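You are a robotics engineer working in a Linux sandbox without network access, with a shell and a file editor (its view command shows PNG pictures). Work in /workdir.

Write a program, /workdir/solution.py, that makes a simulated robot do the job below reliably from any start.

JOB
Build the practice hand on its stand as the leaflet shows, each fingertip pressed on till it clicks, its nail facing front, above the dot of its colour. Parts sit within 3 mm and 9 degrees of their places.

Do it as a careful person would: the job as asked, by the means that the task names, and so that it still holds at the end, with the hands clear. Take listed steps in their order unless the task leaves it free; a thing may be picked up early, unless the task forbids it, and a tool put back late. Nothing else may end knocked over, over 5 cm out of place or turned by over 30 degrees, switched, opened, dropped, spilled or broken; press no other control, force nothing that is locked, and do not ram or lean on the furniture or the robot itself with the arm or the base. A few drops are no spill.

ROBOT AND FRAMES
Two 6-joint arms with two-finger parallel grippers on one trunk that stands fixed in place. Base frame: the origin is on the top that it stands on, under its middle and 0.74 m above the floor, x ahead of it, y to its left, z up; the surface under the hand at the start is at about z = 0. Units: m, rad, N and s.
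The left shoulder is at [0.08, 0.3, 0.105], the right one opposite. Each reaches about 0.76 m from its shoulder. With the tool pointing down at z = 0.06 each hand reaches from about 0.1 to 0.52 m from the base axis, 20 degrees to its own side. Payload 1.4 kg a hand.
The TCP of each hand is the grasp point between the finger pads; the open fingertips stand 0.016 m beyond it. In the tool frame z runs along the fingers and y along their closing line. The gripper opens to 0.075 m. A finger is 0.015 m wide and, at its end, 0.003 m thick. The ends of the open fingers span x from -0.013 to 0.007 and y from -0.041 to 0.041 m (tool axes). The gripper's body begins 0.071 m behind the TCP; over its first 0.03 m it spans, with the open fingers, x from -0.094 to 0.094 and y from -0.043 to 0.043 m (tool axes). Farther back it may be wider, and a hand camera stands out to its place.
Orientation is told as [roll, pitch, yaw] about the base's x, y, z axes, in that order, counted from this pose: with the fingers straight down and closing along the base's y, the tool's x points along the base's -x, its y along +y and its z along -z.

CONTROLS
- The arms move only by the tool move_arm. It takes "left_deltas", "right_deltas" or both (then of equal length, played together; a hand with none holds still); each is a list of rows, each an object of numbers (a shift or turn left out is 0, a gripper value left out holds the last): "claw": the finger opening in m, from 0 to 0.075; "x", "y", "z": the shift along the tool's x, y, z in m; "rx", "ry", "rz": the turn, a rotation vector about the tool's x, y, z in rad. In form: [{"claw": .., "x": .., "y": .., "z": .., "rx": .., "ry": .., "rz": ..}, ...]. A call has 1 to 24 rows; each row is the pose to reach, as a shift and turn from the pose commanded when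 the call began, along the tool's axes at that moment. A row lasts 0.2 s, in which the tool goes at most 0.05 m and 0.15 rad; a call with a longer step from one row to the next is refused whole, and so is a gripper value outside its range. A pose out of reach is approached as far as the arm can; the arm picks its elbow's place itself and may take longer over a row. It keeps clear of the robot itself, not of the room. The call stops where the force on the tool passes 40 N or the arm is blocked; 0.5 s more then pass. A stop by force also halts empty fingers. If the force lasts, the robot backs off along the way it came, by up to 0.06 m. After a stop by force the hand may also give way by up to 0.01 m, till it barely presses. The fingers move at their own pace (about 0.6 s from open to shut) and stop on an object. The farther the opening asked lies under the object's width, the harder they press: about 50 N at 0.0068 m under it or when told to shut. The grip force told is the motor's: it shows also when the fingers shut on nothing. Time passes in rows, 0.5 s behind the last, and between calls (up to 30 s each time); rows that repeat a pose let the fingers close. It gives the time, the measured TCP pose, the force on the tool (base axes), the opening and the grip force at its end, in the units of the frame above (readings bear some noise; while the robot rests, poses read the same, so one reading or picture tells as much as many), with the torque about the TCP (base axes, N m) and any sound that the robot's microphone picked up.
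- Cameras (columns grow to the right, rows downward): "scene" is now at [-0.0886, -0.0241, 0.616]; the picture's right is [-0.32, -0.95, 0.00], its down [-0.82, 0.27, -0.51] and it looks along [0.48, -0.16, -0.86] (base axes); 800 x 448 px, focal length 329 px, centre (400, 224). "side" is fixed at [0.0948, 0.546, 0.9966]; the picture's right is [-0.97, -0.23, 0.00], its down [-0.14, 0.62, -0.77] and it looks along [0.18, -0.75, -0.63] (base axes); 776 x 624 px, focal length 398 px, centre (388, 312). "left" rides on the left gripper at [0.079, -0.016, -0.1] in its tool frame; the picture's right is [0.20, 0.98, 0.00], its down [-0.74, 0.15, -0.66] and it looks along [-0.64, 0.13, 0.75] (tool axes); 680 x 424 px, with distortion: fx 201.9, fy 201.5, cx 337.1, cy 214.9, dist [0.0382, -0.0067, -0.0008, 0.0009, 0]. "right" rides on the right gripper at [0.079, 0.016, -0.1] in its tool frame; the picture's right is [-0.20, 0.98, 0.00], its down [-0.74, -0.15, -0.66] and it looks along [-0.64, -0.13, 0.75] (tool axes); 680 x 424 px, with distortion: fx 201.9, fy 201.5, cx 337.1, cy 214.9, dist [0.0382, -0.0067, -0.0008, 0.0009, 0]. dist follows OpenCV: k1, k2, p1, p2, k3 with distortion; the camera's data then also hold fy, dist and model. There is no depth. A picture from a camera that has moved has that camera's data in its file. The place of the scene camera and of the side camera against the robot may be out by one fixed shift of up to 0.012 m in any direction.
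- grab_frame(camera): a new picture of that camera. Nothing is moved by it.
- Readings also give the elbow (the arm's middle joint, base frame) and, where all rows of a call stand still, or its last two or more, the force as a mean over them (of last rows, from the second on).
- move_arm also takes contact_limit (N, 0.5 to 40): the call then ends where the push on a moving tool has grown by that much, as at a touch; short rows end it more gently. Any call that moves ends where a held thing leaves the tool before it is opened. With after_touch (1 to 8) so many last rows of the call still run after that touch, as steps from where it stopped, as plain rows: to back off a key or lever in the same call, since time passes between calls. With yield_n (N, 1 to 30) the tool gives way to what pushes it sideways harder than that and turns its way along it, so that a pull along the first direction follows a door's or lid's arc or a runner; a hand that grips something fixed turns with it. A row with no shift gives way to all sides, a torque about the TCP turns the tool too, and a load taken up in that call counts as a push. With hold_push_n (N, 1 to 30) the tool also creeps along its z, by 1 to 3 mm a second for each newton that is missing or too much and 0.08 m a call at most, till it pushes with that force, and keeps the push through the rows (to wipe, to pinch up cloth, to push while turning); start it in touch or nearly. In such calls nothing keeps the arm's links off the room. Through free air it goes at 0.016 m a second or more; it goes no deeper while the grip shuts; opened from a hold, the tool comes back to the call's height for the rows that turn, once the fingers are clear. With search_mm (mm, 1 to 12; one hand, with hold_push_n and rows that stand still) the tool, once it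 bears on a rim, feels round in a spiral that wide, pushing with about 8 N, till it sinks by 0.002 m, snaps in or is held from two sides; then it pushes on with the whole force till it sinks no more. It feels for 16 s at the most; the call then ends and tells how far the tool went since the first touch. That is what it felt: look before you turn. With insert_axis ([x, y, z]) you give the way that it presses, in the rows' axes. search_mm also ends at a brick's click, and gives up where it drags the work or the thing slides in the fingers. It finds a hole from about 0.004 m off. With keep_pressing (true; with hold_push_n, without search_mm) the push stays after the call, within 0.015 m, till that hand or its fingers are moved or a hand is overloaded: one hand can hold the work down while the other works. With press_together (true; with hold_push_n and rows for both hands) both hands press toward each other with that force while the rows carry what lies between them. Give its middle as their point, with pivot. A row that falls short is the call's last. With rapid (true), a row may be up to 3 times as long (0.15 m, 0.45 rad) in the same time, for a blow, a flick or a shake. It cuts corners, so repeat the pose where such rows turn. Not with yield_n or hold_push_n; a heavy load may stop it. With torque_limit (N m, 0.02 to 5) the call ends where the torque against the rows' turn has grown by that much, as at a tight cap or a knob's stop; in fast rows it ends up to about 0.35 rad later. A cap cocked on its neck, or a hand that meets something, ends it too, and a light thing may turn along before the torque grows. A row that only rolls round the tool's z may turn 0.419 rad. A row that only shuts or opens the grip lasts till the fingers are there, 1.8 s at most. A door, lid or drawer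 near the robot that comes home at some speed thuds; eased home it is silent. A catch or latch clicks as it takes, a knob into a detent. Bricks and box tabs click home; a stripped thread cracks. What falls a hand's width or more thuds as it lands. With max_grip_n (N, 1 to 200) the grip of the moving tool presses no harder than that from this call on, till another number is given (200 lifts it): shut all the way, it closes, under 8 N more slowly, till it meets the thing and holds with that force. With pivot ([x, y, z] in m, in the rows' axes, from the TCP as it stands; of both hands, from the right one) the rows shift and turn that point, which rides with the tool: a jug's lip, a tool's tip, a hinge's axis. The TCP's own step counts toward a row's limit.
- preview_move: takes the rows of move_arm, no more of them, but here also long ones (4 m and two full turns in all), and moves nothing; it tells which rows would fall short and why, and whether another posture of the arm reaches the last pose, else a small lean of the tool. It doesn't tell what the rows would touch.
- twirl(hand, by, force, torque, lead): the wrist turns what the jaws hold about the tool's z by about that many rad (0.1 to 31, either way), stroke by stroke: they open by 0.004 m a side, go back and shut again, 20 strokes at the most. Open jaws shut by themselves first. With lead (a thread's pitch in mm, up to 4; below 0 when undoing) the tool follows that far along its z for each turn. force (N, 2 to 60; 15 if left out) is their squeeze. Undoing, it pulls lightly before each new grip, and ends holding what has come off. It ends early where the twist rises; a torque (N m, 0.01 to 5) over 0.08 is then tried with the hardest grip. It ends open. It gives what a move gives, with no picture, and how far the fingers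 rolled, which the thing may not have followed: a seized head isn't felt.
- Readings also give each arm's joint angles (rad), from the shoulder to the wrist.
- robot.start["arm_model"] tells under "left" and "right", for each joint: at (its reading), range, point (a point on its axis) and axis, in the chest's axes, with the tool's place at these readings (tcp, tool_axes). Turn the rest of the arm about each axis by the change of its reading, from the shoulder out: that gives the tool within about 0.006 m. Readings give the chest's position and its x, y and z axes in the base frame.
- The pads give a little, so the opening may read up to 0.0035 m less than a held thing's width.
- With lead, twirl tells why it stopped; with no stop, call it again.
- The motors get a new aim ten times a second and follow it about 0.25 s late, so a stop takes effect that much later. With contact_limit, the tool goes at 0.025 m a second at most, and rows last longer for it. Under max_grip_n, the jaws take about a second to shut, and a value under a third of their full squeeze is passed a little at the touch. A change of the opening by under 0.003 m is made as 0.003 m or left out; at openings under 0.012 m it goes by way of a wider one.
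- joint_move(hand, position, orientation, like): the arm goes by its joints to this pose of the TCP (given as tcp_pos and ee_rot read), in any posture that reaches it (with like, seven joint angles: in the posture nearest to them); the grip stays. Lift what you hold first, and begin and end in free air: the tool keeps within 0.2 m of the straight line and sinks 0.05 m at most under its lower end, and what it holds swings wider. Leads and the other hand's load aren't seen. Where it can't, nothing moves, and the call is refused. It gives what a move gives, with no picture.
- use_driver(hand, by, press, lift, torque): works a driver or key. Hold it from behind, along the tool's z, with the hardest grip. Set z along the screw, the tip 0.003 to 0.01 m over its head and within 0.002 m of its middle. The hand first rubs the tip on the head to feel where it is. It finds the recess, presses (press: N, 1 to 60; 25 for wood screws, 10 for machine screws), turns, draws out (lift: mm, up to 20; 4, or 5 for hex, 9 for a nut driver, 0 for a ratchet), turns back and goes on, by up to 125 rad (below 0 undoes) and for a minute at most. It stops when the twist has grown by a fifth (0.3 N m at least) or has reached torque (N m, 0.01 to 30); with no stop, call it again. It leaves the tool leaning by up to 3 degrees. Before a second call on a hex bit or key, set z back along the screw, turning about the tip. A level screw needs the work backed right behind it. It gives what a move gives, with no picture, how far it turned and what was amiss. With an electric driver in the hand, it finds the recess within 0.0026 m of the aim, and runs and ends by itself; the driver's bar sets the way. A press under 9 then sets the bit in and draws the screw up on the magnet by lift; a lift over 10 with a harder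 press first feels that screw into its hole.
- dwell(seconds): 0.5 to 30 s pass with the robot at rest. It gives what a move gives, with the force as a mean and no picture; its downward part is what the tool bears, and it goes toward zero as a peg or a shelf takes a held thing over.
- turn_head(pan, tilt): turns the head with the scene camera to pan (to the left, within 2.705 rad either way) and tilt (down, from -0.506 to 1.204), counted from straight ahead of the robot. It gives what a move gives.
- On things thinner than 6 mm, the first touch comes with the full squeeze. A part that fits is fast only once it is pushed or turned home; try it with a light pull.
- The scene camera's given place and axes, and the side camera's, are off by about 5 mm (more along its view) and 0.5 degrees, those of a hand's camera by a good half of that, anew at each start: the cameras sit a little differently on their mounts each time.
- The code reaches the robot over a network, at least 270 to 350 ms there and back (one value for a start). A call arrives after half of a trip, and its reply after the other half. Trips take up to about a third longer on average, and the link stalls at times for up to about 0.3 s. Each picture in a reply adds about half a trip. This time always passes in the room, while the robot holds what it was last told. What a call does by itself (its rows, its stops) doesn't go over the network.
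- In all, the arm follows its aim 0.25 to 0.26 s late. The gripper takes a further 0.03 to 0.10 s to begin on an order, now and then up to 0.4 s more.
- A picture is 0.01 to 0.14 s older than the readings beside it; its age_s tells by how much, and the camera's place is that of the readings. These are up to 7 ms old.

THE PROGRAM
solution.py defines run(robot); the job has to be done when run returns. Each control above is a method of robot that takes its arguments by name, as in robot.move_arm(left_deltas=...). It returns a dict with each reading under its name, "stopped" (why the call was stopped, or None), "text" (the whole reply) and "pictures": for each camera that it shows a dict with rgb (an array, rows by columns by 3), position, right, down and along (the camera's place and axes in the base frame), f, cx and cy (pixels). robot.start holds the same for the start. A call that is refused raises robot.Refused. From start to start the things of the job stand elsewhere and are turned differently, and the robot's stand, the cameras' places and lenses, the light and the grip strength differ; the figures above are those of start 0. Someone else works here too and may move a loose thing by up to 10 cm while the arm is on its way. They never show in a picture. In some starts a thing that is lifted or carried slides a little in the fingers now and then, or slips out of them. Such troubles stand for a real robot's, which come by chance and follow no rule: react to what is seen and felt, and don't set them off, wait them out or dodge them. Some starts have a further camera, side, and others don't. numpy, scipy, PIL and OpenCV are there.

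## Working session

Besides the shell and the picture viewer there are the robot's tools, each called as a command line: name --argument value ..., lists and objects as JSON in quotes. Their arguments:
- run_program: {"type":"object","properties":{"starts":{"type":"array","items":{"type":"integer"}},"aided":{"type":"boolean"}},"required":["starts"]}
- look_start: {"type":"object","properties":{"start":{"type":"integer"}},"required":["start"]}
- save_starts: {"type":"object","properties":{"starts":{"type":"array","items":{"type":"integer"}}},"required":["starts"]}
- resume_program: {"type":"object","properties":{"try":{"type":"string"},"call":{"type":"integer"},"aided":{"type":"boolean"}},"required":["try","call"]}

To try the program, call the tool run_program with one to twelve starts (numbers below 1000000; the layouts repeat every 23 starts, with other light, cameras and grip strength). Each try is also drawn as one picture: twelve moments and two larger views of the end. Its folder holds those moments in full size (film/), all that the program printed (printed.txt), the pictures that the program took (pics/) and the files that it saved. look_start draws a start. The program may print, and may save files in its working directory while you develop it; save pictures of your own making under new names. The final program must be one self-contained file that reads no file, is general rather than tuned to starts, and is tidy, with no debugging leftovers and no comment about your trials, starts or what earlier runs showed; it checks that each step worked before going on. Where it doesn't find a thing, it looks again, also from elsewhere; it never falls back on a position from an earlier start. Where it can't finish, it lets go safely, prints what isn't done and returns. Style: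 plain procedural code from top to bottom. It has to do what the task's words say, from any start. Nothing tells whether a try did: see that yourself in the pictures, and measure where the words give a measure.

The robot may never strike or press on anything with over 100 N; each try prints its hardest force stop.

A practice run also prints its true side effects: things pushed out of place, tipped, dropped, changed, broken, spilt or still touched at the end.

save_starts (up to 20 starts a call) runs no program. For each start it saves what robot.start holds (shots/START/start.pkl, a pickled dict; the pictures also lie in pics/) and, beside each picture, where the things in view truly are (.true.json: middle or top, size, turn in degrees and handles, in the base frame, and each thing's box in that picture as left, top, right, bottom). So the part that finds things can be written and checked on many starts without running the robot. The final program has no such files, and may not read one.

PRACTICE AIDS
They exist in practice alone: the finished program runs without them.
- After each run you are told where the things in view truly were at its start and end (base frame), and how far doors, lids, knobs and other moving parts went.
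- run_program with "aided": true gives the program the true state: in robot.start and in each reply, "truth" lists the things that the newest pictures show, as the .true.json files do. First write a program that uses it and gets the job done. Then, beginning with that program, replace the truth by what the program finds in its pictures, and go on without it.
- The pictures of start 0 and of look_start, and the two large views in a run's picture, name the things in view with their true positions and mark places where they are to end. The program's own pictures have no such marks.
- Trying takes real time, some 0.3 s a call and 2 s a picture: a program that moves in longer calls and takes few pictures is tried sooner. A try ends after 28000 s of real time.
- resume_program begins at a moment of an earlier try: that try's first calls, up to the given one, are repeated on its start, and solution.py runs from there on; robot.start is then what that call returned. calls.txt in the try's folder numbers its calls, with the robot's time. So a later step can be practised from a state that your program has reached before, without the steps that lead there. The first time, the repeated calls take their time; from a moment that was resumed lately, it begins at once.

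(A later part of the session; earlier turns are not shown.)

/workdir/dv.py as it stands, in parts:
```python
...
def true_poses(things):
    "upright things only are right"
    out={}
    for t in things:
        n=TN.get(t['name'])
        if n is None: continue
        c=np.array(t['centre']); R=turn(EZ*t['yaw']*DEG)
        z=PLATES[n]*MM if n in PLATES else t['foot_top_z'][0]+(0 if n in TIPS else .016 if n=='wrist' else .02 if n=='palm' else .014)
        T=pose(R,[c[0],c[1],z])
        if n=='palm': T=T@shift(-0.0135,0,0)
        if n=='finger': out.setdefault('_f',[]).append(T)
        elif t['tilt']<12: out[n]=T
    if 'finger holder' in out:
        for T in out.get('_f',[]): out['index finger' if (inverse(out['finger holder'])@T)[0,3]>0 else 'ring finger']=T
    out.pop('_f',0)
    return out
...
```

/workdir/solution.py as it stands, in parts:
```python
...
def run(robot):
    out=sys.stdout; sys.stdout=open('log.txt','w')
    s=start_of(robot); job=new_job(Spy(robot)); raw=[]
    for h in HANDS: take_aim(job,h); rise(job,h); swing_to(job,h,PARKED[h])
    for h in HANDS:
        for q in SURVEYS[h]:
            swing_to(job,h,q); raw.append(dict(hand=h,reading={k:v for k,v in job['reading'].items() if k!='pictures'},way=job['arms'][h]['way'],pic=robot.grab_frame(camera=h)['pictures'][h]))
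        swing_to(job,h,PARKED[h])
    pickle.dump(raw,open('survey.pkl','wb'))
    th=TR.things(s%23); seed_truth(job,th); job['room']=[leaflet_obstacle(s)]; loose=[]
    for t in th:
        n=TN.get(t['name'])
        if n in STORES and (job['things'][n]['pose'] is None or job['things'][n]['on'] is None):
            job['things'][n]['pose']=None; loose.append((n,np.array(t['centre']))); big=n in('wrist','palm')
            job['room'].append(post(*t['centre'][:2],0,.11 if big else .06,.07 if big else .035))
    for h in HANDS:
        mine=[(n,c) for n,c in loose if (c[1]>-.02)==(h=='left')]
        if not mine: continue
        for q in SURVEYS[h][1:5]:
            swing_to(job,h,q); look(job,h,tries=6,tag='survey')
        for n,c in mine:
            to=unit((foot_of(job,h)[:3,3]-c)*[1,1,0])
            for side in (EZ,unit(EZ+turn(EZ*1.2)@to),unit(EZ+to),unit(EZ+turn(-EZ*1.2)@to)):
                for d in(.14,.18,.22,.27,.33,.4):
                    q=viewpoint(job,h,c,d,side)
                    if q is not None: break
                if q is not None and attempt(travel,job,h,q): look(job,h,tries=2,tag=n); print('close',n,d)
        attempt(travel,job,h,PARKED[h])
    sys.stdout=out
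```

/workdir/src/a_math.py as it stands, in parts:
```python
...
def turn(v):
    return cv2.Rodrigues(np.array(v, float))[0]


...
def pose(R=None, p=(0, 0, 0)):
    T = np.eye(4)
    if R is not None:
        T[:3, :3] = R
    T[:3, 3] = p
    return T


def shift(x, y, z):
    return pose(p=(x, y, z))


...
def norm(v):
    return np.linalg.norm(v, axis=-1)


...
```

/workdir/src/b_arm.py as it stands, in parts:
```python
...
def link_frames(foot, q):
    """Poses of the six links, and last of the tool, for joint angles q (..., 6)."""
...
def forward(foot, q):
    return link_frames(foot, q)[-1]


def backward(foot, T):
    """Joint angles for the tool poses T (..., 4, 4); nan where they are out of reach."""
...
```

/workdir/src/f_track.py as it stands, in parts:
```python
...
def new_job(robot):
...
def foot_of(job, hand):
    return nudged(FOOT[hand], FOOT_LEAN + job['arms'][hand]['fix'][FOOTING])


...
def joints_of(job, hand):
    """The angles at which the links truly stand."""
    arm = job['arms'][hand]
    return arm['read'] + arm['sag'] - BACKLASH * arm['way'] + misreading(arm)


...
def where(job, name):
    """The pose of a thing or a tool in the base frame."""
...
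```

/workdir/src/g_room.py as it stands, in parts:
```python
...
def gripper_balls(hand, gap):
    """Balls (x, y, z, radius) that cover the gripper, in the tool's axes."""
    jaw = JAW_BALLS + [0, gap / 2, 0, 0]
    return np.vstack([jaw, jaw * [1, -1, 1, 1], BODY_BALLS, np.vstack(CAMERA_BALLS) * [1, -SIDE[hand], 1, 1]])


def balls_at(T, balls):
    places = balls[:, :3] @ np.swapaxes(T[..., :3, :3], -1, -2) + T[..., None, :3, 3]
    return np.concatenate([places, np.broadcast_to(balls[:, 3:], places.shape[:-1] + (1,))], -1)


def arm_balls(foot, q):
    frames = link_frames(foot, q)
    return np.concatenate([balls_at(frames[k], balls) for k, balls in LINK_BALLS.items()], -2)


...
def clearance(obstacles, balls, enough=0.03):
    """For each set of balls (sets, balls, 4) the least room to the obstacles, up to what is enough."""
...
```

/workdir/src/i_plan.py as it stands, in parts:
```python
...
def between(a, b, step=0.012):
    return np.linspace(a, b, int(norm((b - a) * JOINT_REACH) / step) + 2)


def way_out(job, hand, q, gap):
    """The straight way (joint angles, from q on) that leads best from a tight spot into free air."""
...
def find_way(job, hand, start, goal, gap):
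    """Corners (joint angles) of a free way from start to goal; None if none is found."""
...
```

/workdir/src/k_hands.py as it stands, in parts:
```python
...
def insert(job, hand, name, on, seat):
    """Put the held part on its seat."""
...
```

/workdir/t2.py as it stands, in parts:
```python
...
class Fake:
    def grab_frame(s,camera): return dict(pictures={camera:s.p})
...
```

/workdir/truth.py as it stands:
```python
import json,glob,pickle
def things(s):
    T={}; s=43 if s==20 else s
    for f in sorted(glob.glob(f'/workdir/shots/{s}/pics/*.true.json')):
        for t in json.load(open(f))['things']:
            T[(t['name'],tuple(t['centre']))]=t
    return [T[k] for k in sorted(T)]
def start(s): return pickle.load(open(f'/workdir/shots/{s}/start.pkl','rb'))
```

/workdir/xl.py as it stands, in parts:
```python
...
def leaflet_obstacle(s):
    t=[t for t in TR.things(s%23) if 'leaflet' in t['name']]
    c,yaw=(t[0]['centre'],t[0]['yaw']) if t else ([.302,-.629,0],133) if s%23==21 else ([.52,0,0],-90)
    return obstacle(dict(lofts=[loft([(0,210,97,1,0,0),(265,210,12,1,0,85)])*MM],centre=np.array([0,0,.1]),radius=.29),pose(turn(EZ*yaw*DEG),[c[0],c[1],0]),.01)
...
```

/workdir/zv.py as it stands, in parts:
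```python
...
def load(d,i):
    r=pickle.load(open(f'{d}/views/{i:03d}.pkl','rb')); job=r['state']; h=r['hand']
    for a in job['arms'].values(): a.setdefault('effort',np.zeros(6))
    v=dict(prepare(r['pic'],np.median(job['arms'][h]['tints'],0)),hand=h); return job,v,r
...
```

View /workdir/v/t.jpg

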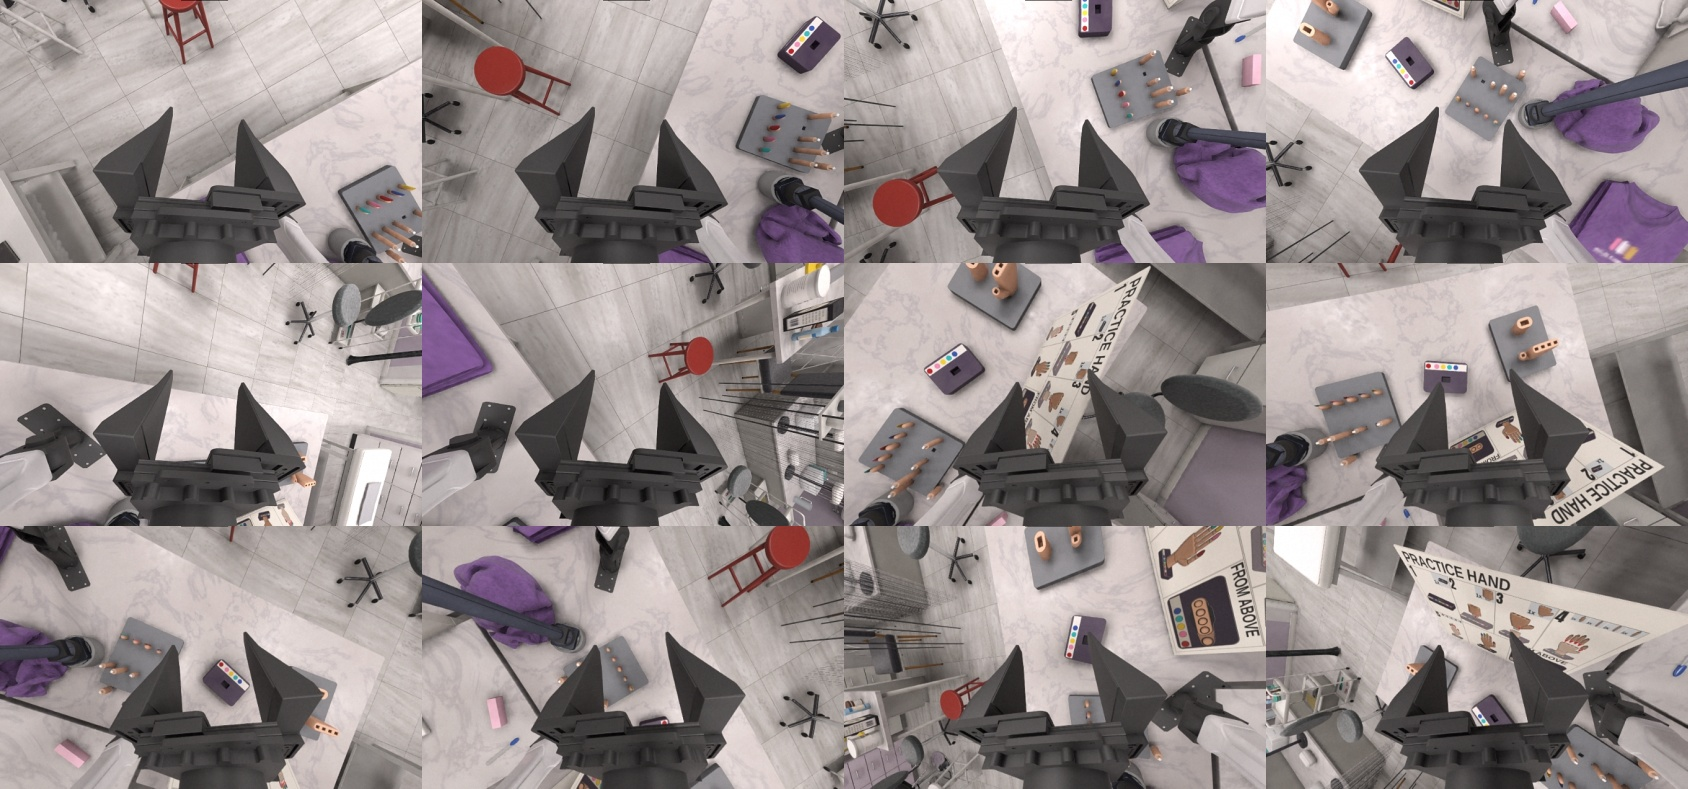

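```bash
cd /workdir; python - <<'E'
s=open('dv.py').read()
s=s.replace("        if n=='palm': T=T@shift(-0.0135,0,0)\n","")
open('dv.py','w').write(s)
s=open('solution.py').read()
s=s.replace("    pickle.dump(raw,open('survey.pkl','wb'))\n","    pickle.dump(raw,open('survey.pkl','wb')); pickle.dump(robot.grab_frame(camera='scene')['pictures']['scene'],open('scene.pkl','wb'))\n")
open('solution.py','w').write(s)
E
python - <<'E'
import sys; sys.path.insert(0,'/workdir')
exec(open('/workdir/dv.py').read()); import truth as TR
for s in range(23):
    th=TR.things(s); TP=true_poses(th); o=[]
    for n,T in TP.items():
        if n in PLATES: continue
        on,S=STORES[n]
        if on in TP and norm((TP[on]@S)[:3,3]-T[:3,3])>.002: o.append((n,(norm((TP[on]@S)[:3,3]-T[:3,3])*1e3).round()))
    print(s,o,[n for n in SHAPES if n not in TP])
E
```

```text
0 [('thumb', np.float64(111.0)), ('wrist', np.float64(84.0))] []
1 [] ['thumb']
2 [('thumb', np.float64(131.0))] []
3 [] ['thumb', 'yellow tip', 'teal tip']
4 [('thumb', np.float64(210.0))] ['wrist', 'yellow tip']
5 [] ['thumb', 'pink tip', 'yellow tip']
6 [('thumb', np.float64(126.0))] ['pink tip']
7 [('thumb', np.float64(191.0))] []
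8 [('thumb', np.float64(84.0)), ('wrist', np.float64(119.0))] ['palm']
9 [('thumb', np.float64(107.0))] ['wrist']
10 [('palm', np.float64(164.0)), ('thumb', np.float64(88.0))] ['pink tip']
11 [('thumb', np.float64(85.0)), ('wrist', np.float64(129.0))] ['teal tip']
12 [('thumb', np.float64(109.0))] []
13 [] ['thumb', 'yellow tip']
14 [('palm', np.float64(104.0)), ('thumb', np.float64(99.0)), ('wrist', np.float64(205.0))] ['teal tip']
15 [('thumb', np.float64(231.0)), ('wrist', np.float64(95.0))] []
16 [] ['wrist']
17 [] ['thumb', 'yellow tip', 'blue tip']
18 [('thumb', np.float64(193.0))] ['red tip']
19 [('thumb', np.float64(88.0))] ['teal tip']
20 [('thumb', np.float64(204.0))] ['palm']
21 [('thumb', np.float64(103.0))] []
22 [('thumb', np.float64(128.0))] ['teal tip']
```

run_program --starts '[3,4,5,6,7,8,9,10,11,12]'

```text
start 3: the program ran to its end; ended at 214 s after 79 calls; force stops 0; side effects: none; picture: runs/024_start3/film.png
truly, at the start (base frame, m): hand stand middle [0.273, -0.211, 0.012], turned 57.0 degrees; practice little finger middle [0.367, -0.495, 0.033], turned -86.0 degrees; wrist piece middle [0.271, 0.119, 0.033], turned -98.0 degrees; palm piece middle [0.375, 0.104, 0.055], turned -98.0 degrees; practice finger middle [0.362, -0.418, 0.041], turned -86.0 degrees; practice long finger middle [0.369, -0.534, 0.047], turned -86.0 degrees; practice finger middle [0.372, -0.573, 0.041], turned -86.0 degrees; practice thumb middle [0.124, -0.58, 0.01], turned 98.0 degrees; blue fingertip middle [0.264, -0.463, 0.034], turned -86.0 degrees; teal fingertip middle [0.282, -0.595, 0.024], turned -47.0 degrees; yellow fingertip middle [0.28, -0.403, 0.024], turned -178.0 degrees; pink fingertip middle [0.269, -0.541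, 0.034], turned -86.0 degrees; red fingertip middle [0.266, -0.502, 0.034], turned -86.0 degrees; finger holder middle [0.317, -0.499, 0.012], turned -86.0 degrees; palm holder middle [0.326, 0.111, 0.01], turned -98.0 degrees; purple t-shirt middle [0.449, -0.806, 0.046], its own corners (two of the hem, then the upper outer ends) [[0.547, -0.849, 0.002], [0.515, -0.83, 0.002], [0.545, -0.767, 0.031], [0.544, -0.78, 0.004]], the middle of its top edge [0.39, -0.785, 0.079], 12% lying open
truly, at the end (base frame, m): hand stand middle [0.273, -0.211, 0.012], turned 57.0 degrees; practice little finger middle [0.367, -0.495, 0.033], turned -86.0 degrees; wrist piece middle [0.271, 0.119, 0.033], turned -98.0 degrees; palm piece middle [0.375, 0.104, 0.055], turned -98.0 degrees; practice finger middle [0.362, -0.418, 0.041], turned -86.0 degrees; practice long finger middle [0.369, -0.534, 0.047], turned -86.0 degrees; practice finger middle [0.372, -0.573, 0.041], turned -86.0 degrees; practice thumb middle [0.124, -0.58, 0.01], turned 98.0 degrees; blue fingertip middle [0.264, -0.463, 0.034], turned -86.0 degrees; teal fingertip middle [0.283, -0.595, 0.024], turned -47.0 degrees; yellow fingertip middle [0.281, -0.403, 0.024], turned -178.0 degrees; pink fingertip middle [0.269, -0.541, 0.034], turned -86.0 degrees; red fingertip middle [0.267, -0.502, 0.034], turned -86.0 degrees; finger holder middle [0.317, -0.499, 0.012], turned -86.0 degrees

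start 4: the program ran to its end; ended at 257 s after 89 calls; force stops 0; side effects: none; picture: runs/024_start4/film.png
truly, at the start (base frame, m): hand stand middle [0.28, -0.225, 0.012], turned -18.0 degrees; practice little finger middle [0.355, -0.475, 0.033], turned -90.0 degrees; wrist piece middle [0.131, 0.127, 0.019], turned -83.0 degrees; palm piece middle [0.376, 0.144, 0.055], turned -84.0 degrees; practice finger middle [0.355, -0.397, 0.041], turned -90.0 degrees; practice long finger middle [0.355, -0.514, 0.047], turned -90.0 degrees; practice finger middle [0.355, -0.553, 0.041], turned -90.0 degrees; practice thumb middle [0.211, -0.589, 0.027], turned -92.0 degrees; blue fingertip middle [0.255, -0.436, 0.034], turned -90.0 degrees; teal fingertip middle [0.255, -0.553, 0.034], turned -90.0 degrees; yellow fingertip middle [0.236, -0.391, 0.024], turned 21.0 degrees; pink fingertip middle [0.255, -0.514, 0.034], turned -90.0 degrees; red fingertip middle [0.255, -0.475, 0.034], turned -90.0 degrees; palm holder middle [0.326, 0.139, 0.01], turned -83.0 degrees; finger holder middle [0.305, -0.475, 0.012], turned -90.0 degrees; purple t-shirt middle [0.449, -0.806, 0.046], its own corners (two of the hem, then the upper outer ends) [[0.547, -0.849, 0.002], [0.515, -0.83, 0.002], [0.545, -0.767, 0.031], [0.544, -0.78, 0.004]], the middle of its top edge [0.39, -0.785, 0.079], 12% lying open
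truly, at the end (base frame, m): hand stand middle [0.28, -0.225, 0.012], turned -18.0 degrees; practice little finger middle [0.355, -0.475, 0.033], turned -90.0 degrees; wrist piece middle [0.131, 0.127, 0.019], turned -83.0 degrees; palm piece middle [0.376, 0.144, 0.055], turned -84.0 degrees; practice finger middle [0.355, -0.397, 0.041], turned -90.0 degrees; practice long finger middle [0.355, -0.514, 0.047], turned -90.0 degrees; practice finger middle [0.355, -0.553, 0.041], turned -90.0 degrees; practice thumb middle [0.211, -0.589, 0.027], turned -92.0 degrees; blue fingertip middle [0.255, -0.436, 0.034], turned -90.0 degrees; teal fingertip middle [0.255, -0.553, 0.034], turned -90.0 degrees; yellow fingertip middle [0.236, -0.391, 0.024], turned 21.0 degrees; pink fingertip middle [0.255, -0.514, 0.034], turned -90.0 degrees; red fingertip middle [0.255, -0.475, 0.034], turned -90.0 degrees; finger holder middle [0.305, -0.475, 0.012], turned -90.0 degrees

start 5: the program ran to its end; ended at 215 s after 79 calls; force stops 0; side effects: none; picture: runs/024_start5/film.png
truly, at the start (base frame, m): hand stand middle [0.223, -0.202, 0.012], turned 109.0 degrees; practice little finger middle [0.355, -0.475, 0.033], turned -90.0 degrees; wrist piece middle [0.184, 0.135, 0.033], turned -103.0 degrees; palm piece middle [0.286, 0.11, 0.055], turned -103.0 degrees; practice finger middle [0.355, -0.397, 0.041], turned -90.0 degrees; practice long finger middle [0.355, -0.514, 0.047], turned -90.0 degrees; practice finger middle [0.355, -0.553, 0.041], turned -90.0 degrees; practice thumb middle [0.323, -0.308, 0.01], turned 175.0 degrees; blue fingertip middle [0.255, -0.436, 0.034], turned -90.0 degrees; teal fingertip middle [0.255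, -0.553, 0.034], turned -90.0 degrees; yellow fingertip middle [0.239, -0.399, 0.024], turned 154.0 degrees; pink fingertip middle [0.236, -0.524, 0.024], turned -2.0 degrees; red fingertip middle [0.255, -0.475, 0.034], turned -90.0 degrees; finger holder middle [0.305, -0.475, 0.012], turned -90.0 degrees; palm holder middle [0.238, 0.122, 0.01], turned -103.0 degrees; purple t-shirt middle [0.449, -0.806, 0.046], its own corners (two of the hem, then the upper outer ends) [[0.547, -0.849, 0.002], [0.515, -0.83, 0.002], [0.545, -0.767, 0.031], [0.544, -0.78, 0.004]], the middle of its top edge [0.39, -0.785, 0.079], 12% lying open
truly, at the end (base frame, m): hand stand middle [0.223, -0.202, 0.012], turned 109.0 degrees; practice little finger middle [0.355, -0.475, 0.033], turned -90.0 degrees; wrist piece middle [0.184, 0.135, 0.033], turned -103.0 degrees; palm piece middle [0.286, 0.11, 0.055], turned -103.0 degrees; practice finger middle [0.355, -0.397, 0.041], turned -90.0 degrees; practice long finger middle [0.355, -0.514, 0.047], turned -90.0 degrees; practice finger middle [0.355, -0.553, 0.041], turned -90.0 degrees; practice thumb middle [0.323, -0.308, 0.01], turned 175.0 degrees; blue fingertip middle [0.255, -0.436, 0.034], turned -90.0 degrees; teal fingertip middle [0.255, -0.553, 0.034], turned -90.0 degrees; yellow fingertip middle [0.239, -0.399, 0.024], turned 154.0 degrees; pink fingertip middle [0.236, -0.524, 0.024], turned -2.0 degrees; red fingertip middle [0.255, -0.475, 0.034], turned -90.0 degrees; finger holder middle [0.305, -0.475, 0.012], turned -90.0 degrees

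start 6: the program ran to its end; ended at 191 s after 67 calls; force stops 0; side effects: none; picture: runs/024_start6/film.png
truly, at the start (base frame, m): hand stand middle [0.247, -0.209, 0.012], turned 75.0 degrees; practice little finger middle [0.355, -0.475, 0.033], turned -90.0 degrees; wrist piece middle [0.205, 0.099, 0.033], turned -93.0 degrees; palm piece middle [0.31, 0.093, 0.055], turned -93.0 degrees; practice finger middle [0.355, -0.397, 0.041], turned -90.0 degrees; practice long finger middle [0.355, -0.514, 0.047], turned -90.0 degrees; practice finger middle [0.355, -0.553, 0.041], turned -90.0 degrees; practice thumb middle [0.442, -0.527, 0.027], turned 161.0 degrees; blue fingertip middle [0.255, -0.436, 0.034], turned -90.0 degrees; teal fingertip middle [0.255, -0.553, 0.034], turned -90.0 degrees; yellow fingertip middle [0.255, -0.397, 0.034], turned -90.0 degrees; pink fingertip middle [0.236, -0.507, 0.024], turned -153.0 degrees; red fingertip middle [0.255, -0.475, 0.034], turned -90.0 degrees; finger holder middle [0.305, -0.475, 0.012], turned -90.0 degrees; palm holder middle [0.26, 0.097, 0.01], turned -93.0 degrees; purple t-shirt middle [0.449, -0.806, 0.046], its own corners (two of the hem, then the upper outer ends) [[0.547, -0.849, 0.002], [0.515, -0.83, 0.002], [0.545, -0.767, 0.031], [0.544, -0.78, 0.004]], the middle of its top edge [0.39, -0.785, 0.079], 12% lying open
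truly, at the end (base frame, m): hand stand middle [0.247, -0.209, 0.012], turned 75.0 degrees; practice little finger middle [0.355, -0.475, 0.033], turned -90.0 degrees; wrist piece middle [0.205, 0.099, 0.033], turned -93.0 degrees; palm piece middle [0.31, 0.093, 0.055], turned -93.0 degrees; practice finger middle [0.355, -0.397, 0.041], turned -90.0 degrees; practice long finger middle [0.355, -0.514, 0.047], turned -90.0 degrees; practice finger middle [0.355, -0.553, 0.041], turned -90.0 degrees; practice thumb middle [0.442, -0.527, 0.027], turned 161.0 degrees; blue fingertip middle [0.255, -0.436, 0.034], turned -90.0 degrees; teal fingertip middle [0.255, -0.553, 0.034], turned -90.0 degrees; yellow fingertip middle [0.255, -0.397, 0.034], turned -90.0 degrees; pink fingertip middle [0.237, -0.506, 0.024], turned -153.0 degrees; red fingertip middle [0.256, -0.475, 0.034], turned -90.0 degrees; finger holder middle [0.305, -0.475, 0.012], turned -90.0 degrees

start 7: the program ran to its end; ended at 163 s after 60 calls; force stops 0; side effects: none; picture: runs/024_start7/film.png
truly, at the start (base frame, m): hand stand middle [0.398, -0.273, 0.012], turned -27.0 degrees; practice little finger middle [0.109, -0.119, 0.033], turned 135.0 degrees; wrist piece middle [0.615, -0.41, 0.033], turned 141.0 degrees; palm piece middle [0.549, -0.491, 0.055], turned 141.0 degrees; practice finger middle [0.164, -0.174, 0.041], turned 135.0 degrees; practice long finger middle [0.081, -0.091, 0.047], turned 135.0 degrees; practice finger middle [0.054, -0.063, 0.041], turned 135.0 degrees; practice thumb middle [0.25, 0.007, 0.027], turned 149.0 degrees; blue fingertip middle [0.207, -0.076, 0.034], turned 135.0 degrees; teal fingertip middle [0.125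, 0.007, 0.034], turned 135.0 degrees; yellow fingertip middle [0.235, -0.104, 0.034], turned 135.0 degrees; pink fingertip middle [0.153, -0.02, 0.034], turned 135.0 degrees; red fingertip middle [0.18, -0.048, 0.034], turned 135.0 degrees; palm holder middle [0.581, -0.453, 0.01], turned 141.0 degrees; practice hand leaflet middle [0.267, -0.554, 0.133], turned 144.0 degrees; finger holder middle [0.144, -0.084, 0.012], turned 135.0 degrees
truly, at the end (base frame, m): hand stand middle [0.398, -0.273, 0.012], turned -27.0 degrees; practice little finger middle [0.109, -0.119, 0.033], turned 135.0 degrees; wrist piece middle [0.615, -0.41, 0.033], turned 141.0 degrees; palm piece middle [0.549, -0.491, 0.055], turned 141.0 degrees; practice finger middle [0.164, -0.174, 0.041], turned 135.0 degrees; practice long finger middle [0.081, -0.091, 0.047], turned 135.0 degrees; practice finger middle [0.054, -0.063, 0.041], turned 135.0 degrees; practice thumb middle [0.25, 0.007, 0.027], turned 149.0 degrees; blue fingertip middle [0.207, -0.076, 0.034], turned 135.0 degrees; teal fingertip middle [0.125, 0.007, 0.034], turned 135.0 degrees; yellow fingertip middle [0.235, -0.104, 0.034], turned 135.0 degrees; pink fingertip middle [0.153, -0.02, 0.034], turned 135.0 degrees; red fingertip middle [0.18, -0.048, 0.034], turned 135.0 degrees; practice hand leaflet middle [0.267, -0.554, 0.133], turned 144.0 degrees

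start 8: the program ran to its end; ended at 210 s after 76 calls; force stops 0; side effects: none; picture: runs/024_start8/film.png
truly, at the start (base frame, m): hand stand middle [0.319, -0.213, 0.012], turned 123.0 degrees; practice little finger middle [0.12, -0.127, 0.033], turned 135.0 degrees; wrist piece middle [0.531, -0.332, 0.031], turned -29.0 degrees; palm piece middle [0.438, -0.417, 0.016], turned -115.0 degrees; practice finger middle [0.175, -0.182, 0.041], turned 135.0 degrees; practice long finger middle [0.093, -0.1, 0.047], turned 135.0 degrees; practice finger middle [0.065, -0.072, 0.041], turned 135.0 degrees; practice thumb middle [0.175, -0.234, 0.027], turned -86.0 degrees; blue fingertip middle [0.219, -0.084, 0.034], turned 135.0 degrees; teal fingertip middle [0.136, -0.001, 0.034], turned 135.0 degrees; yellow fingertip middle [0.246, -0.111, 0.034], turned 135.0 degrees; pink fingertip middle [0.164, -0.029, 0.034], turned 135.0 degrees; red fingertip middle [0.191, -0.056, 0.034], turned 135.0 degrees; practice hand leaflet middle [0.303, -0.547, 0.133], turned 141.0 degrees; palm holder middle [0.615, -0.425, 0.01], turned 152.0 degrees; finger holder middle [0.156, -0.092, 0.012], turned 135.0 degrees
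truly, at the end (base frame, m): hand stand middle [0.319, -0.213, 0.012], turned 123.0 degrees; practice little finger middle [0.12, -0.127, 0.033], turned 135.0 degrees; wrist piece middle [0.531, -0.332, 0.031], turned -29.0 degrees; palm piece middle [0.438, -0.417, 0.016], turned -115.0 degrees; practice finger middle [0.175, -0.182, 0.041], turned 135.0 degrees; practice long finger middle [0.093, -0.1, 0.047], turned 135.0 degrees; practice finger middle [0.065, -0.072, 0.041], turned 135.0 degrees; practice thumb middle [0.175, -0.234, 0.027], turned -86.0 degrees; blue fingertip middle [0.219, -0.084, 0.034], turned 135.0 degrees; teal fingertip middle [0.136, -0.001, 0.034], turned 135.0 degrees; yellow fingertip middle [0.246, -0.111, 0.034], turned 135.0 degrees; pink fingertip middle [0.164, -0.029, 0.034], turned 135.0 degrees; red fingertip middle [0.191, -0.056, 0.034], turned 135.0 degrees; practice hand leaflet middle [0.303, -0.547, 0.133], turned 141.0 degrees

start 9: the program ran to its end; ended at 192 s after 69 calls; force stops 0; side effects: none; picture: runs/024_start9/film.png
truly, at the start (base frame, m): hand stand middle [0.413, -0.213, 0.012], turned 112.0 degrees; practice little finger middle [0.12, -0.127, 0.033], turned 135.0 degrees; wrist piece middle [0.515, -0.288, 0.019], turned -116.0 degrees; palm piece middle [0.596, -0.479, 0.055], turned 151.0 degrees; practice finger middle [0.175, -0.182, 0.041], turned 135.0 degrees; practice long finger middle [0.093, -0.1, 0.047], turned 135.0 degrees; practice finger middle [0.065, -0.072, 0.041], turned 135.0 degrees; practice thumb middle [0.215, -0.238, 0.027], turned -177.0 degrees; blue fingertip middle [0.219, -0.084, 0.034], turned 135.0 degrees; teal fingertip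 middle [0.136, -0.001, 0.034], turned 135.0 degrees; yellow fingertip middle [0.246, -0.111, 0.034], turned 135.0 degrees; pink fingertip middle [0.164, -0.029, 0.034], turned 135.0 degrees; red fingertip middle [0.191, -0.056, 0.034], turned 135.0 degrees; practice hand leaflet middle [0.321, -0.564, 0.133], turned 141.0 degrees; palm holder middle [0.621, -0.436, 0.01], turned 151.0 degrees; finger holder middle [0.156, -0.092, 0.012], turned 135.0 degrees
truly, at the end (base frame, m): hand stand middle [0.413, -0.213, 0.012], turned 112.0 degrees; practice little finger middle [0.12, -0.127, 0.033], turned 135.0 degrees; wrist piece middle [0.515, -0.288, 0.019], turned -116.0 degrees; palm piece middle [0.596, -0.479, 0.055], turned 151.0 degrees; practice finger middle [0.175, -0.182, 0.041], turned 135.0 degrees; practice long finger middle [0.093, -0.1, 0.047], turned 135.0 degrees; practice finger middle [0.065, -0.072, 0.041], turned 135.0 degrees; practice thumb middle [0.215, -0.238, 0.027], turned -177.0 degrees; blue fingertip middle [0.219, -0.084, 0.034], turned 135.0 degrees; teal fingertip middle [0.136, -0.001, 0.034], turned 135.0 degrees; yellow fingertip middle [0.246, -0.111, 0.034], turned 135.0 degrees; pink fingertip middle [0.164, -0.029, 0.034], turned 135.0 degrees; red fingertip middle [0.191, -0.056, 0.034], turned 135.0 degrees; practice hand leaflet middle [0.321, -0.564, 0.133], turned 141.0 degrees

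start 10: the program ran to its end; ended at 238 s after 86 calls; force stops 0; side effects: none; picture: runs/024_start10/film.png
truly, at the start (base frame, m): hand stand middle [0.21, -0.188, 0.012], turned 11.0 degrees; practice little finger middle [0.355, -0.375, 0.033], turned -90.0 degrees; wrist piece middle [0.232, 0.195, 0.033], turned -89.0 degrees; palm piece middle [0.214, 0.089, 0.051], turned 125.0 degrees; practice finger middle [0.355, -0.297, 0.041], turned -90.0 degrees; practice long finger middle [0.355, -0.414, 0.047], turned -90.0 degrees; practice finger middle [0.355, -0.453, 0.041], turned -90.0 degrees; practice thumb middle [0.442, -0.35, 0.027], turned 76.0 degrees; blue fingertip middle [0.255, -0.336, 0.034], turned -90.0 degrees; teal fingertip middle [0.255, -0.453, 0.034], turned -90.0 degrees; yellow fingertip middle [0.255, -0.297, 0.034], turned -90.0 degrees; pink fingertip middle [0.242, -0.418, 0.024], turned 22.0 degrees; red fingertip middle [0.255, -0.375, 0.034], turned -90.0 degrees; palm holder middle [0.287, 0.196, 0.01], turned -89.0 degrees; purple t-shirt middle [0.449, -0.706, 0.046], its own corners (two of the hem, then the upper outer ends) [[0.547, -0.749, 0.002], [0.515, -0.73, 0.002], [0.545, -0.667, 0.031], [0.544, -0.68, 0.004]], the middle of its top edge [0.39, -0.685, 0.079], 12% lying open; finger holder middle [0.305, -0.375, 0.012], turned -90.0 degrees
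truly, at the end (base frame, m): hand stand middle [0.21, -0.188, 0.012], turned 11.0 degrees; practice little finger middle [0.355, -0.375, 0.033], turned -90.0 degrees; wrist piece middle [0.232, 0.195, 0.033], turned -89.0 degrees; palm piece middle [0.214, 0.089, 0.051], turned 125.0 degrees; practice finger middle [0.355, -0.297, 0.041], turned -90.0 degrees; practice long finger middle [0.355, -0.414, 0.047], turned -90.0 degrees; practice finger middle [0.355, -0.453, 0.041], turned -90.0 degrees; practice thumb middle [0.442, -0.35, 0.027], turned 76.0 degrees; blue fingertip middle [0.255, -0.336, 0.034], turned -90.0 degrees; teal fingertip middle [0.255, -0.453, 0.034], turned -90.0 degrees; yellow fingertip middle [0.255, -0.297, 0.034], turned -90.0 degrees; pink fingertip middle [0.242, -0.418, 0.024], turned 22.0 degrees; red fingertip middle [0.255, -0.375, 0.034], turned -90.0 degrees; finger holder middle [0.305, -0.375, 0.012], turned -90.0 degrees

start 11: the program ran to its end; ended at 213 s after 77 calls; force stops 0; side effects: none; picture: runs/024_start11/film.png
truly, at the start (base frame, m): hand stand middle [0.208, 0.058, 0.012], turned 32.0 degrees; practice little finger middle [0.305, -0.225, 0.033], turned -90.0 degrees; wrist piece middle [0.154, 0.179, 0.031], turned 4.0 degrees; palm piece middle [0.324, 0.306, 0.055], turned -81.0 degrees; practice finger middle [0.305, -0.147, 0.041], turned -90.0 degrees; practice long finger middle [0.305, -0.264, 0.047], turned -90.0 degrees; practice finger middle [0.305, -0.303, 0.041], turned -90.0 degrees; practice thumb middle [0.39, -0.184, 0.027], turned 150.0 degrees; blue fingertip middle [0.205, -0.186, 0.034], turned -90.0 degrees; teal fingertip middle [0.219,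 -0.317, 0.024], turned -82.0 degrees; yellow fingertip middle [0.205, -0.147, 0.034], turned -90.0 degrees; pink fingertip middle [0.205, -0.264, 0.034], turned -90.0 degrees; red fingertip middle [0.205, -0.225, 0.034], turned -90.0 degrees; palm holder middle [0.274, 0.299, 0.01], turned -81.0 degrees; practice hand leaflet middle [0.525, 0.14, 0.133], turned -90.0 degrees; finger holder middle [0.255, -0.225, 0.012], turned -90.0 degrees
truly, at the end (base frame, m): hand stand middle [0.208, 0.058, 0.012], turned 32.0 degrees; practice little finger middle [0.305, -0.225, 0.033], turned -90.0 degrees; wrist piece middle [0.154, 0.179, 0.031], turned 4.0 degrees; palm piece middle [0.324, 0.306, 0.055], turned -81.0 degrees; practice finger middle [0.305, -0.147, 0.041], turned -90.0 degrees; practice long finger middle [0.305, -0.264, 0.047], turned -90.0 degrees; practice finger middle [0.305, -0.303, 0.041], turned -90.0 degrees; practice thumb middle [0.39, -0.184, 0.027], turned 150.0 degrees; blue fingertip middle [0.205, -0.186, 0.034], turned -90.0 degrees; teal fingertip middle [0.219, -0.317, 0.024], turned -82.0 degrees; yellow fingertip middle [0.205, -0.147, 0.034], turned -90.0 degrees; pink fingertip middle [0.205, -0.264, 0.034], turned -90.0 degrees; red fingertip middle [0.205, -0.225, 0.034], turned -90.0 degrees; practice hand leaflet middle [0.525, 0.14, 0.133], turned -90.0 degrees; palm holder middle [0.274, 0.299, 0.01], turned -81.0 degrees; purple t-shirt middle [0.399, -0.556, 0.046], its own corners (two of the hem, then the upper outer ends) [[0.497, -0.599, 0.002], [0.465, -0.58, 0.002], [0.495, -0.517, 0.031], [0.494, -0.53, 0.004]], the middle of its top edge [0.34, -0.535, 0.079], 12% lying open

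start 12: the program ran to its end; ended at 170 s after 59 calls; force stops 0; side effects: none; picture: runs/024_start12/film.png
truly, at the start (base frame, m): hand stand middle [0.408, -0.252, 0.012], turned 24.0 degrees; practice little finger middle [0.12, -0.127, 0.033], turned 135.0 degrees; wrist piece middle [0.618, -0.407, 0.033], turned 165.0 degrees; palm piece middle [0.591, -0.508, 0.055], turned 165.0 degrees; practice finger middle [0.175, -0.182, 0.041], turned 135.0 degrees; practice long finger middle [0.093, -0.1, 0.047], turned 135.0 degrees; practice finger middle [0.065, -0.072, 0.041], turned 135.0 degrees; practice thumb middle [0.04, -0.169, 0.027], turned -23.0 degrees; blue fingertip middle [0.219, -0.084, 0.034], turned 135.0 degrees; teal fingertip middle [0.136, -0.001, 0.034], turned 135.0 degrees; yellow fingertip middle [0.246, -0.111, 0.034], turned 135.0 degrees; pink fingertip middle [0.164, -0.029, 0.034], turned 135.0 degrees; red fingertip middle [0.191, -0.056, 0.034], turned 135.0 degrees; practice hand leaflet middle [0.299, -0.567, 0.133], turned 138.0 degrees; palm holder middle [0.604, -0.46, 0.01], turned 165.0 degrees; finger holder middle [0.156, -0.092, 0.012], turned 135.0 degrees
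truly, at the end (base frame, m): hand stand middle [0.408, -0.252, 0.012], turned 24.0 degrees; practice little finger middle [0.12, -0.127, 0.033], turned 135.0 degrees; wrist piece middle [0.618, -0.407, 0.033], turned 165.0 degrees; palm piece middle [0.591, -0.508, 0.055], turned 165.0 degrees; practice finger middle [0.175, -0.182, 0.041], turned 135.0 degrees; practice long finger middle [0.093, -0.1, 0.047], turned 135.0 degrees; practice finger middle [0.065, -0.072, 0.041], turned 135.0 degrees; practice thumb middle [0.04, -0.169, 0.027], turned -23.0 degrees; blue fingertip middle [0.219, -0.084, 0.034], turned 135.0 degrees; teal fingertip middle [0.136, -0.001, 0.034], turned 135.0 degrees; yellow fingertip middle [0.246, -0.111, 0.034], turned 135.0 degrees; pink fingertip middle [0.164, -0.029, 0.034], turned 135.0 degrees; red fingertip middle [0.191, -0.056, 0.034], turned 135.0 degrees; practice hand leaflet middle [0.301, -0.566, 0.133], turned 138.0 degrees; palm holder middle [0.604, -0.46, 0.01], turned 165.0 degrees
```

```bash
cd /workdir; cat > t8.py <<'E'
exec(open('/workdir/xl.py').read())
class R: pass
for s in (2,7,8,9,12,14,15,16,17,18,20,21,22,0,1):
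    r=R(); r.start=TR.start(43 if s==20 else s); job=new_job(r); ob=[leaflet_obstacle(s)]; ob[0]['margin']=0
    out=[]
    for h in HANDS:
        foot=foot_of(job,h); q=joints_of(job,h); now=where(job,h); across=turn(EZ*q[0])[:,1]
        path=backward(foot,np.array([pose(turn(-across*3.6*x)@now[:3,:3],now[:3,3]+x*EZ) for x in np.linspace(0,.34-now[2,3],12)]))
        paths=[path]; q=path[-1]
        for g in [PARKED[h]]+SURVEYS[h]+[PARKED[h]]:
            p=between(q,g,.04)[1:]; p[:-1,3]=np.minimum(p[:-1,3],1.1+.25*abs(p[:-1,5])); paths.append(p); q=g
        for p in paths:
            b=np.concatenate([arm_balls(foot,p),balls_at(forward(foot,p),gripper_balls(h,.075))],1)
            out.append(int(clearance(ob,b,.099).min()*1e3))
    print(s,out)
E
python t8.py; grep -c . runs/024_start*/log.txt | tr '\n' ' '; grep -h -E "TROUBLE|!" runs/024_start*/log.txt | cut -c1-200
```

```text
2 [99, 99, 99, 99, 99, 99, 99, 99, 99, 95, 83, 70, 73, 86, 98, 99, 88, 83]
7 [99, 99, 99, 99, 99, 99, 99, 99, 99, 56, 44, 43, 43, 47, 60, 66, 49, 44]
8 [99, 99, 99, 99, 99, 99, 99, 99, 99, 64, 57, 53, 57, 58, 66, 72, 59, 57]
9 [99, 99, 99, 99, 99, 99, 99, 99, 99, 88, 82, 54, 60, 82, 91, 97, 78, 64]
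12 [99, 99, 99, 99, 99, 99, 99, 99, 99, 76, 69, 56, 65, 70, 79, 85, 71, 69]
14 [99, 99, 99, 99, 99, 99, 99, 99, 99, 81, 72, 65, 71, 74, 84, 91, 75, 72]
15 [99, 99, 99, 99, 99, 99, 99, 99, 99, 50, 40, 40, 40, 43, 54, 60, 44, 40]
16 [99, 99, 99, 99, 99, 99, 99, 99, 99, 30, 21, 21, 21, 22, 33, 39, 24, 21]
17 [99, 99, 99, 99, 99, 99, 99, 99, 99, 78, 66, 65, 65, 70, 82, 88, 71, 66]
18 [99, 99, 99, 99, 99, 99, 99, 99, 99, 39, 49, 49, 49, 50, 58, 63, 50, 47]
20 [99, 99, 99, 99, 99, 99, 99, 99, 99, 40, 26, 25, 25, 31, 43, 50, 32, 26]
21 [99, 99, 99, 99, 99, 99, 99, 99, 99, 99, 99, 70, 72, 99, 99, 99, 99, 99]
22 [99, 99, 99, 99, 99, 99, 99, 99, 99, 42, 28, 27, 27, 33, 46, 52, 35, 28]
0 [53, 99, 99, 99, 99, 99, 99, 99, 99, 99, 99, 99, 99, 99, 99, 99, 99, 99]
1 [41, 99, 99, 99, 99, 99, 99, 99, 99, 99, 99, 99, 99, 99, 99, 99, 99, 99]
runs/024_start10/log.txt:32 runs/024_start11/log.txt:28 runs/024_start12/log.txt:13 runs/024_start3/log.txt:28 runs/024_start4/log.txt:32 runs/024_start5/log.txt:28 runs/024_start6/log.txt:20 runs/024_start7/log.txt:12 runs/024_start8/log.txt:28 runs/024_start9/log.txt:20    TROUBLE travel there is no free way
   TROUBLE travel there is no free way
   TROUBLE travel there is no free way
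   TROUBLE travel there is no free way
   ! call 39 move_arm None ["right hand out of reach, approached as far as the arm can: row 11 (row 11: the arm would meet the robot's body; short by 0.004 m and 0.017 rad)"]
   ! call 41 move_arm None ["right hand out of reach, approached as far as the arm can: row 9 (row 9: the arm would meet the robot's body; short by 0.004 m and 0.052 rad)"]
   TROUBLE travel there is no free way
```

```bash
cd /workdir; cut -c1-170 runs/024_start12/log.txt; grep -l "robot's body" runs/024*/log.txt; ls runs/024_start12 runs/024_start12/film; sed -n 30,62p runs/024_start12/calls.txt | cut -c1-150
```

```text
  look 1 survey sta 87 finr 77 palh 92 wri 62 pal 39 ind 51 lonf 66 rinf 57 lite 65 redi 55 pint 57 yelw 56 teat 54 blut 62 
  look 2 survey sta 76 finr 73 ind 57 lonf 63 lite 61 redi 58 pint 53 teat 51 blut 52 
  look 3 survey finr 87 rinf 79 redi 58 pint 60 yelw 59 teat 61 blut 54 
  look 4 survey sta 86 palh 97 wri 75 pal 17 
  look 5 thumb finr 68 ind 66 rinf 70 lite 57 teat 77 blut 72 
close thumb 0.18
   ! call 39 move_arm None ["right hand out of reach, approached as far as the arm can: row 11 (row 11: the arm would meet the robot's body; short by 0.004 m and 0.017 ra
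  look 6 thumb finr 19 ind 59 lonf 62 lite 46 teat 75 
close thumb 0.18
   ! call 41 move_arm None ["right hand out of reach, approached as far as the arm can: row 9 (row 9: the arm would meet the robot's body; short by 0.004 m and 0.052 rad)
  look 7 thumb finr 55 ind 51 lonf 62 rinf 60 lite 64 redi 56 pint 68 yelw 72 teat 69 blut 56 
close thumb 0.22
   TROUBLE travel there is no free way
runs/024_start12/log.txt
runs/024_start12:
calls.txt
film
film.png
log.txt
pics
printed.txt
scene.pkl
solution.py
survey.pkl
views

runs/024_start12/film:
00_0s.png
01_18s.png
02_32s.png
03_47s.png
04_64s.png
05_81s.png
06_87s.png
07_99s.png
08_110s.png
09_132s.png
10_152s.png
11_170s.png
30 75.2 s grab_frame
31 81.2 s move_arm
32 86.6 s move_arm
33 87.0 s grab_frame
34 91.0 s move_arm
35 91.3 s grab_frame
36 97.1 s move_arm
37 98.3 s move_arm
38 98.7 s grab_frame
39 104.3 s move_arm
40 104.7 s grab_frame
41 109.4 s move_arm
42 109.8 s grab_frame
43 113.4 s move_arm
44 113.7 s grab_frame
45 119.8 s move_arm
46 124.9 s move_arm
47 125.2 s grab_frame
48 132.1 s move_arm
49 135.2 s move_arm
50 135.5 s grab_frame
51 142.8 s move_arm
52 145.9 s move_arm
53 146.2 s grab_frame
54 149.9 s move_arm
55 150.2 s grab_frame
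56 151.7 s dwell
57 152.1 s grab_frame
58 165.9 s move_arm
59 169.9 s move_arm
```

View /workdir/runs/024_start12/film.png

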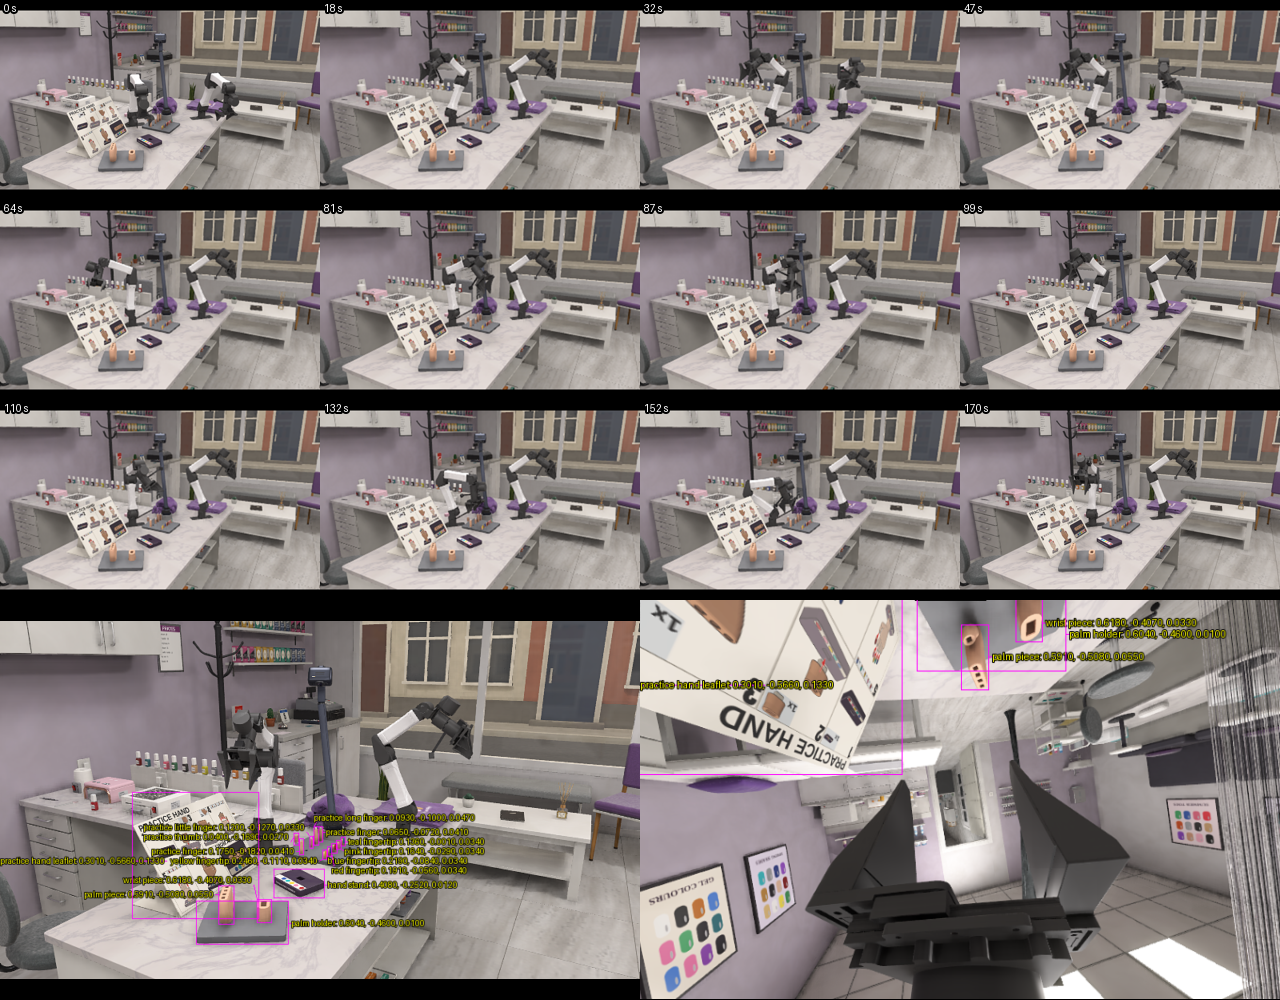

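```bash
cd /workdir; cat > t8.py <<'E'
exec(open('/workdir/xl.py').read())
for i in (5,6,7):
    r=pickle.load(open('runs/024_start12/views/%03d.pkl'%i,'rb')); job=r['state']; h='right'; q=joints_of(job,h); foot=foot_of(job,h)
    fr=link_frames(np.eye(4),q); ob=[leaflet_obstacle(12)]; ob[0]['margin']=0
    b=np.concatenate([arm_balls(foot,q[None]),balls_at(forward(foot,q[None]),gripper_balls(h,.075))],1)
    print(i,q,'wrist r',np.hypot(*fr[4][:2,3]).round(3),'aim',job['arms'][h]['aim'],'leaflet',clearance(ob,b,.2))
job['random']=np.random.default_rng(0)
ch=way_out(job,h,q,.075); print(ch[-1])
c=find_way(job,h,ch[-1],PARKED[h],.075)
for a,b in zip(c,c[1:]):
    p=between(a,b,.05); fr=link_frames(np.eye(4),p); print(a,b,(fr[4][:,0,3]*np.cos(p[:,0])+fr[4][:,1,3]*np.sin(p[:,0])).round(2))
E
python t8.py; python -c "
import truth; m=truth.start(0)['arm_model']['right']; print(m)" | cut -c1-1500
```

```text
5 [ 0.975 -0.376  2.264  1.305 -0.112  0.733] wrist r 0.171 aim [ 0.99  -0.379  2.264  1.392 -0.074  0.698] leaflet [0.106]
6 [ 1.151 -0.898  2.426  1.264 -0.557 -1.766] wrist r 0.081 aim [ 1.167 -0.897  2.43   1.346 -0.515 -1.793] leaflet [0.066]
7 [ 1.31  -0.848  2.363  1.249 -0.169 -1.022] wrist r 0.09 aim [ 1.421 -0.76   2.346  1.36   0.187 -0.56 ] leaflet [0.04]
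[ 1.31  -0.848  2.363  1.249 -0.169 -1.022]
[ 1.31  -0.848  2.363  1.249 -0.169 -1.022] [-0.9  -0.45  1.35  1.2   0.    0.  ] [0.09 0.09 0.1  0.1  0.1  0.1  0.11 0.11 0.11 0.11 0.11 0.12 0.12 0.12 0.12 0.12 0.12 0.12 0.12 0.12 0.12 0.12 0.12]
{'at': [-1.08978, 0.39567, 0.0, 1.38457, 1.37131, 1.57499, -1.07111], 'range': [[-2.58309, 3.01942], [-1.53589, 2.05949], [0.0, 0.0], [0.03491, 3.05433], [-1.53589, 1.53589], [0.03491, 3.10669], [-2.05949, 2.05949]], 'point': [[0.06, -0.3, -0.0409], [0.0693, -0.3177, 0.0], [0.0693, -0.3177, 0.0], [0.1164, -0.4079, 0.2436], [0.233, -0.6314, 0.2513], [0.2509, -0.6658, 0.1769], [0.2324, -0.6305, 0.1421]], 'axis': [[0.0, 0.0, 1.0], [0.8865, 0.4627, 0.0], [0.0, 0.0, 0.0], [0.8865, 0.4627, 0.0], [0.8865, 0.4627, 0.0], [-0.4627, 0.8865, 0.0101], [-0.0085, 0.007, -0.9999]], 'slides': [False, False, False, False, False, False, False], 'tcp': [0.1873, -0.6288, 0.0114], 'tool_axes': [[-0.9998, 0.0185, 0.0086], [0.0186, 0.9998, 0.0068], [-0.0085, 0.007, -0.9999]]}
```

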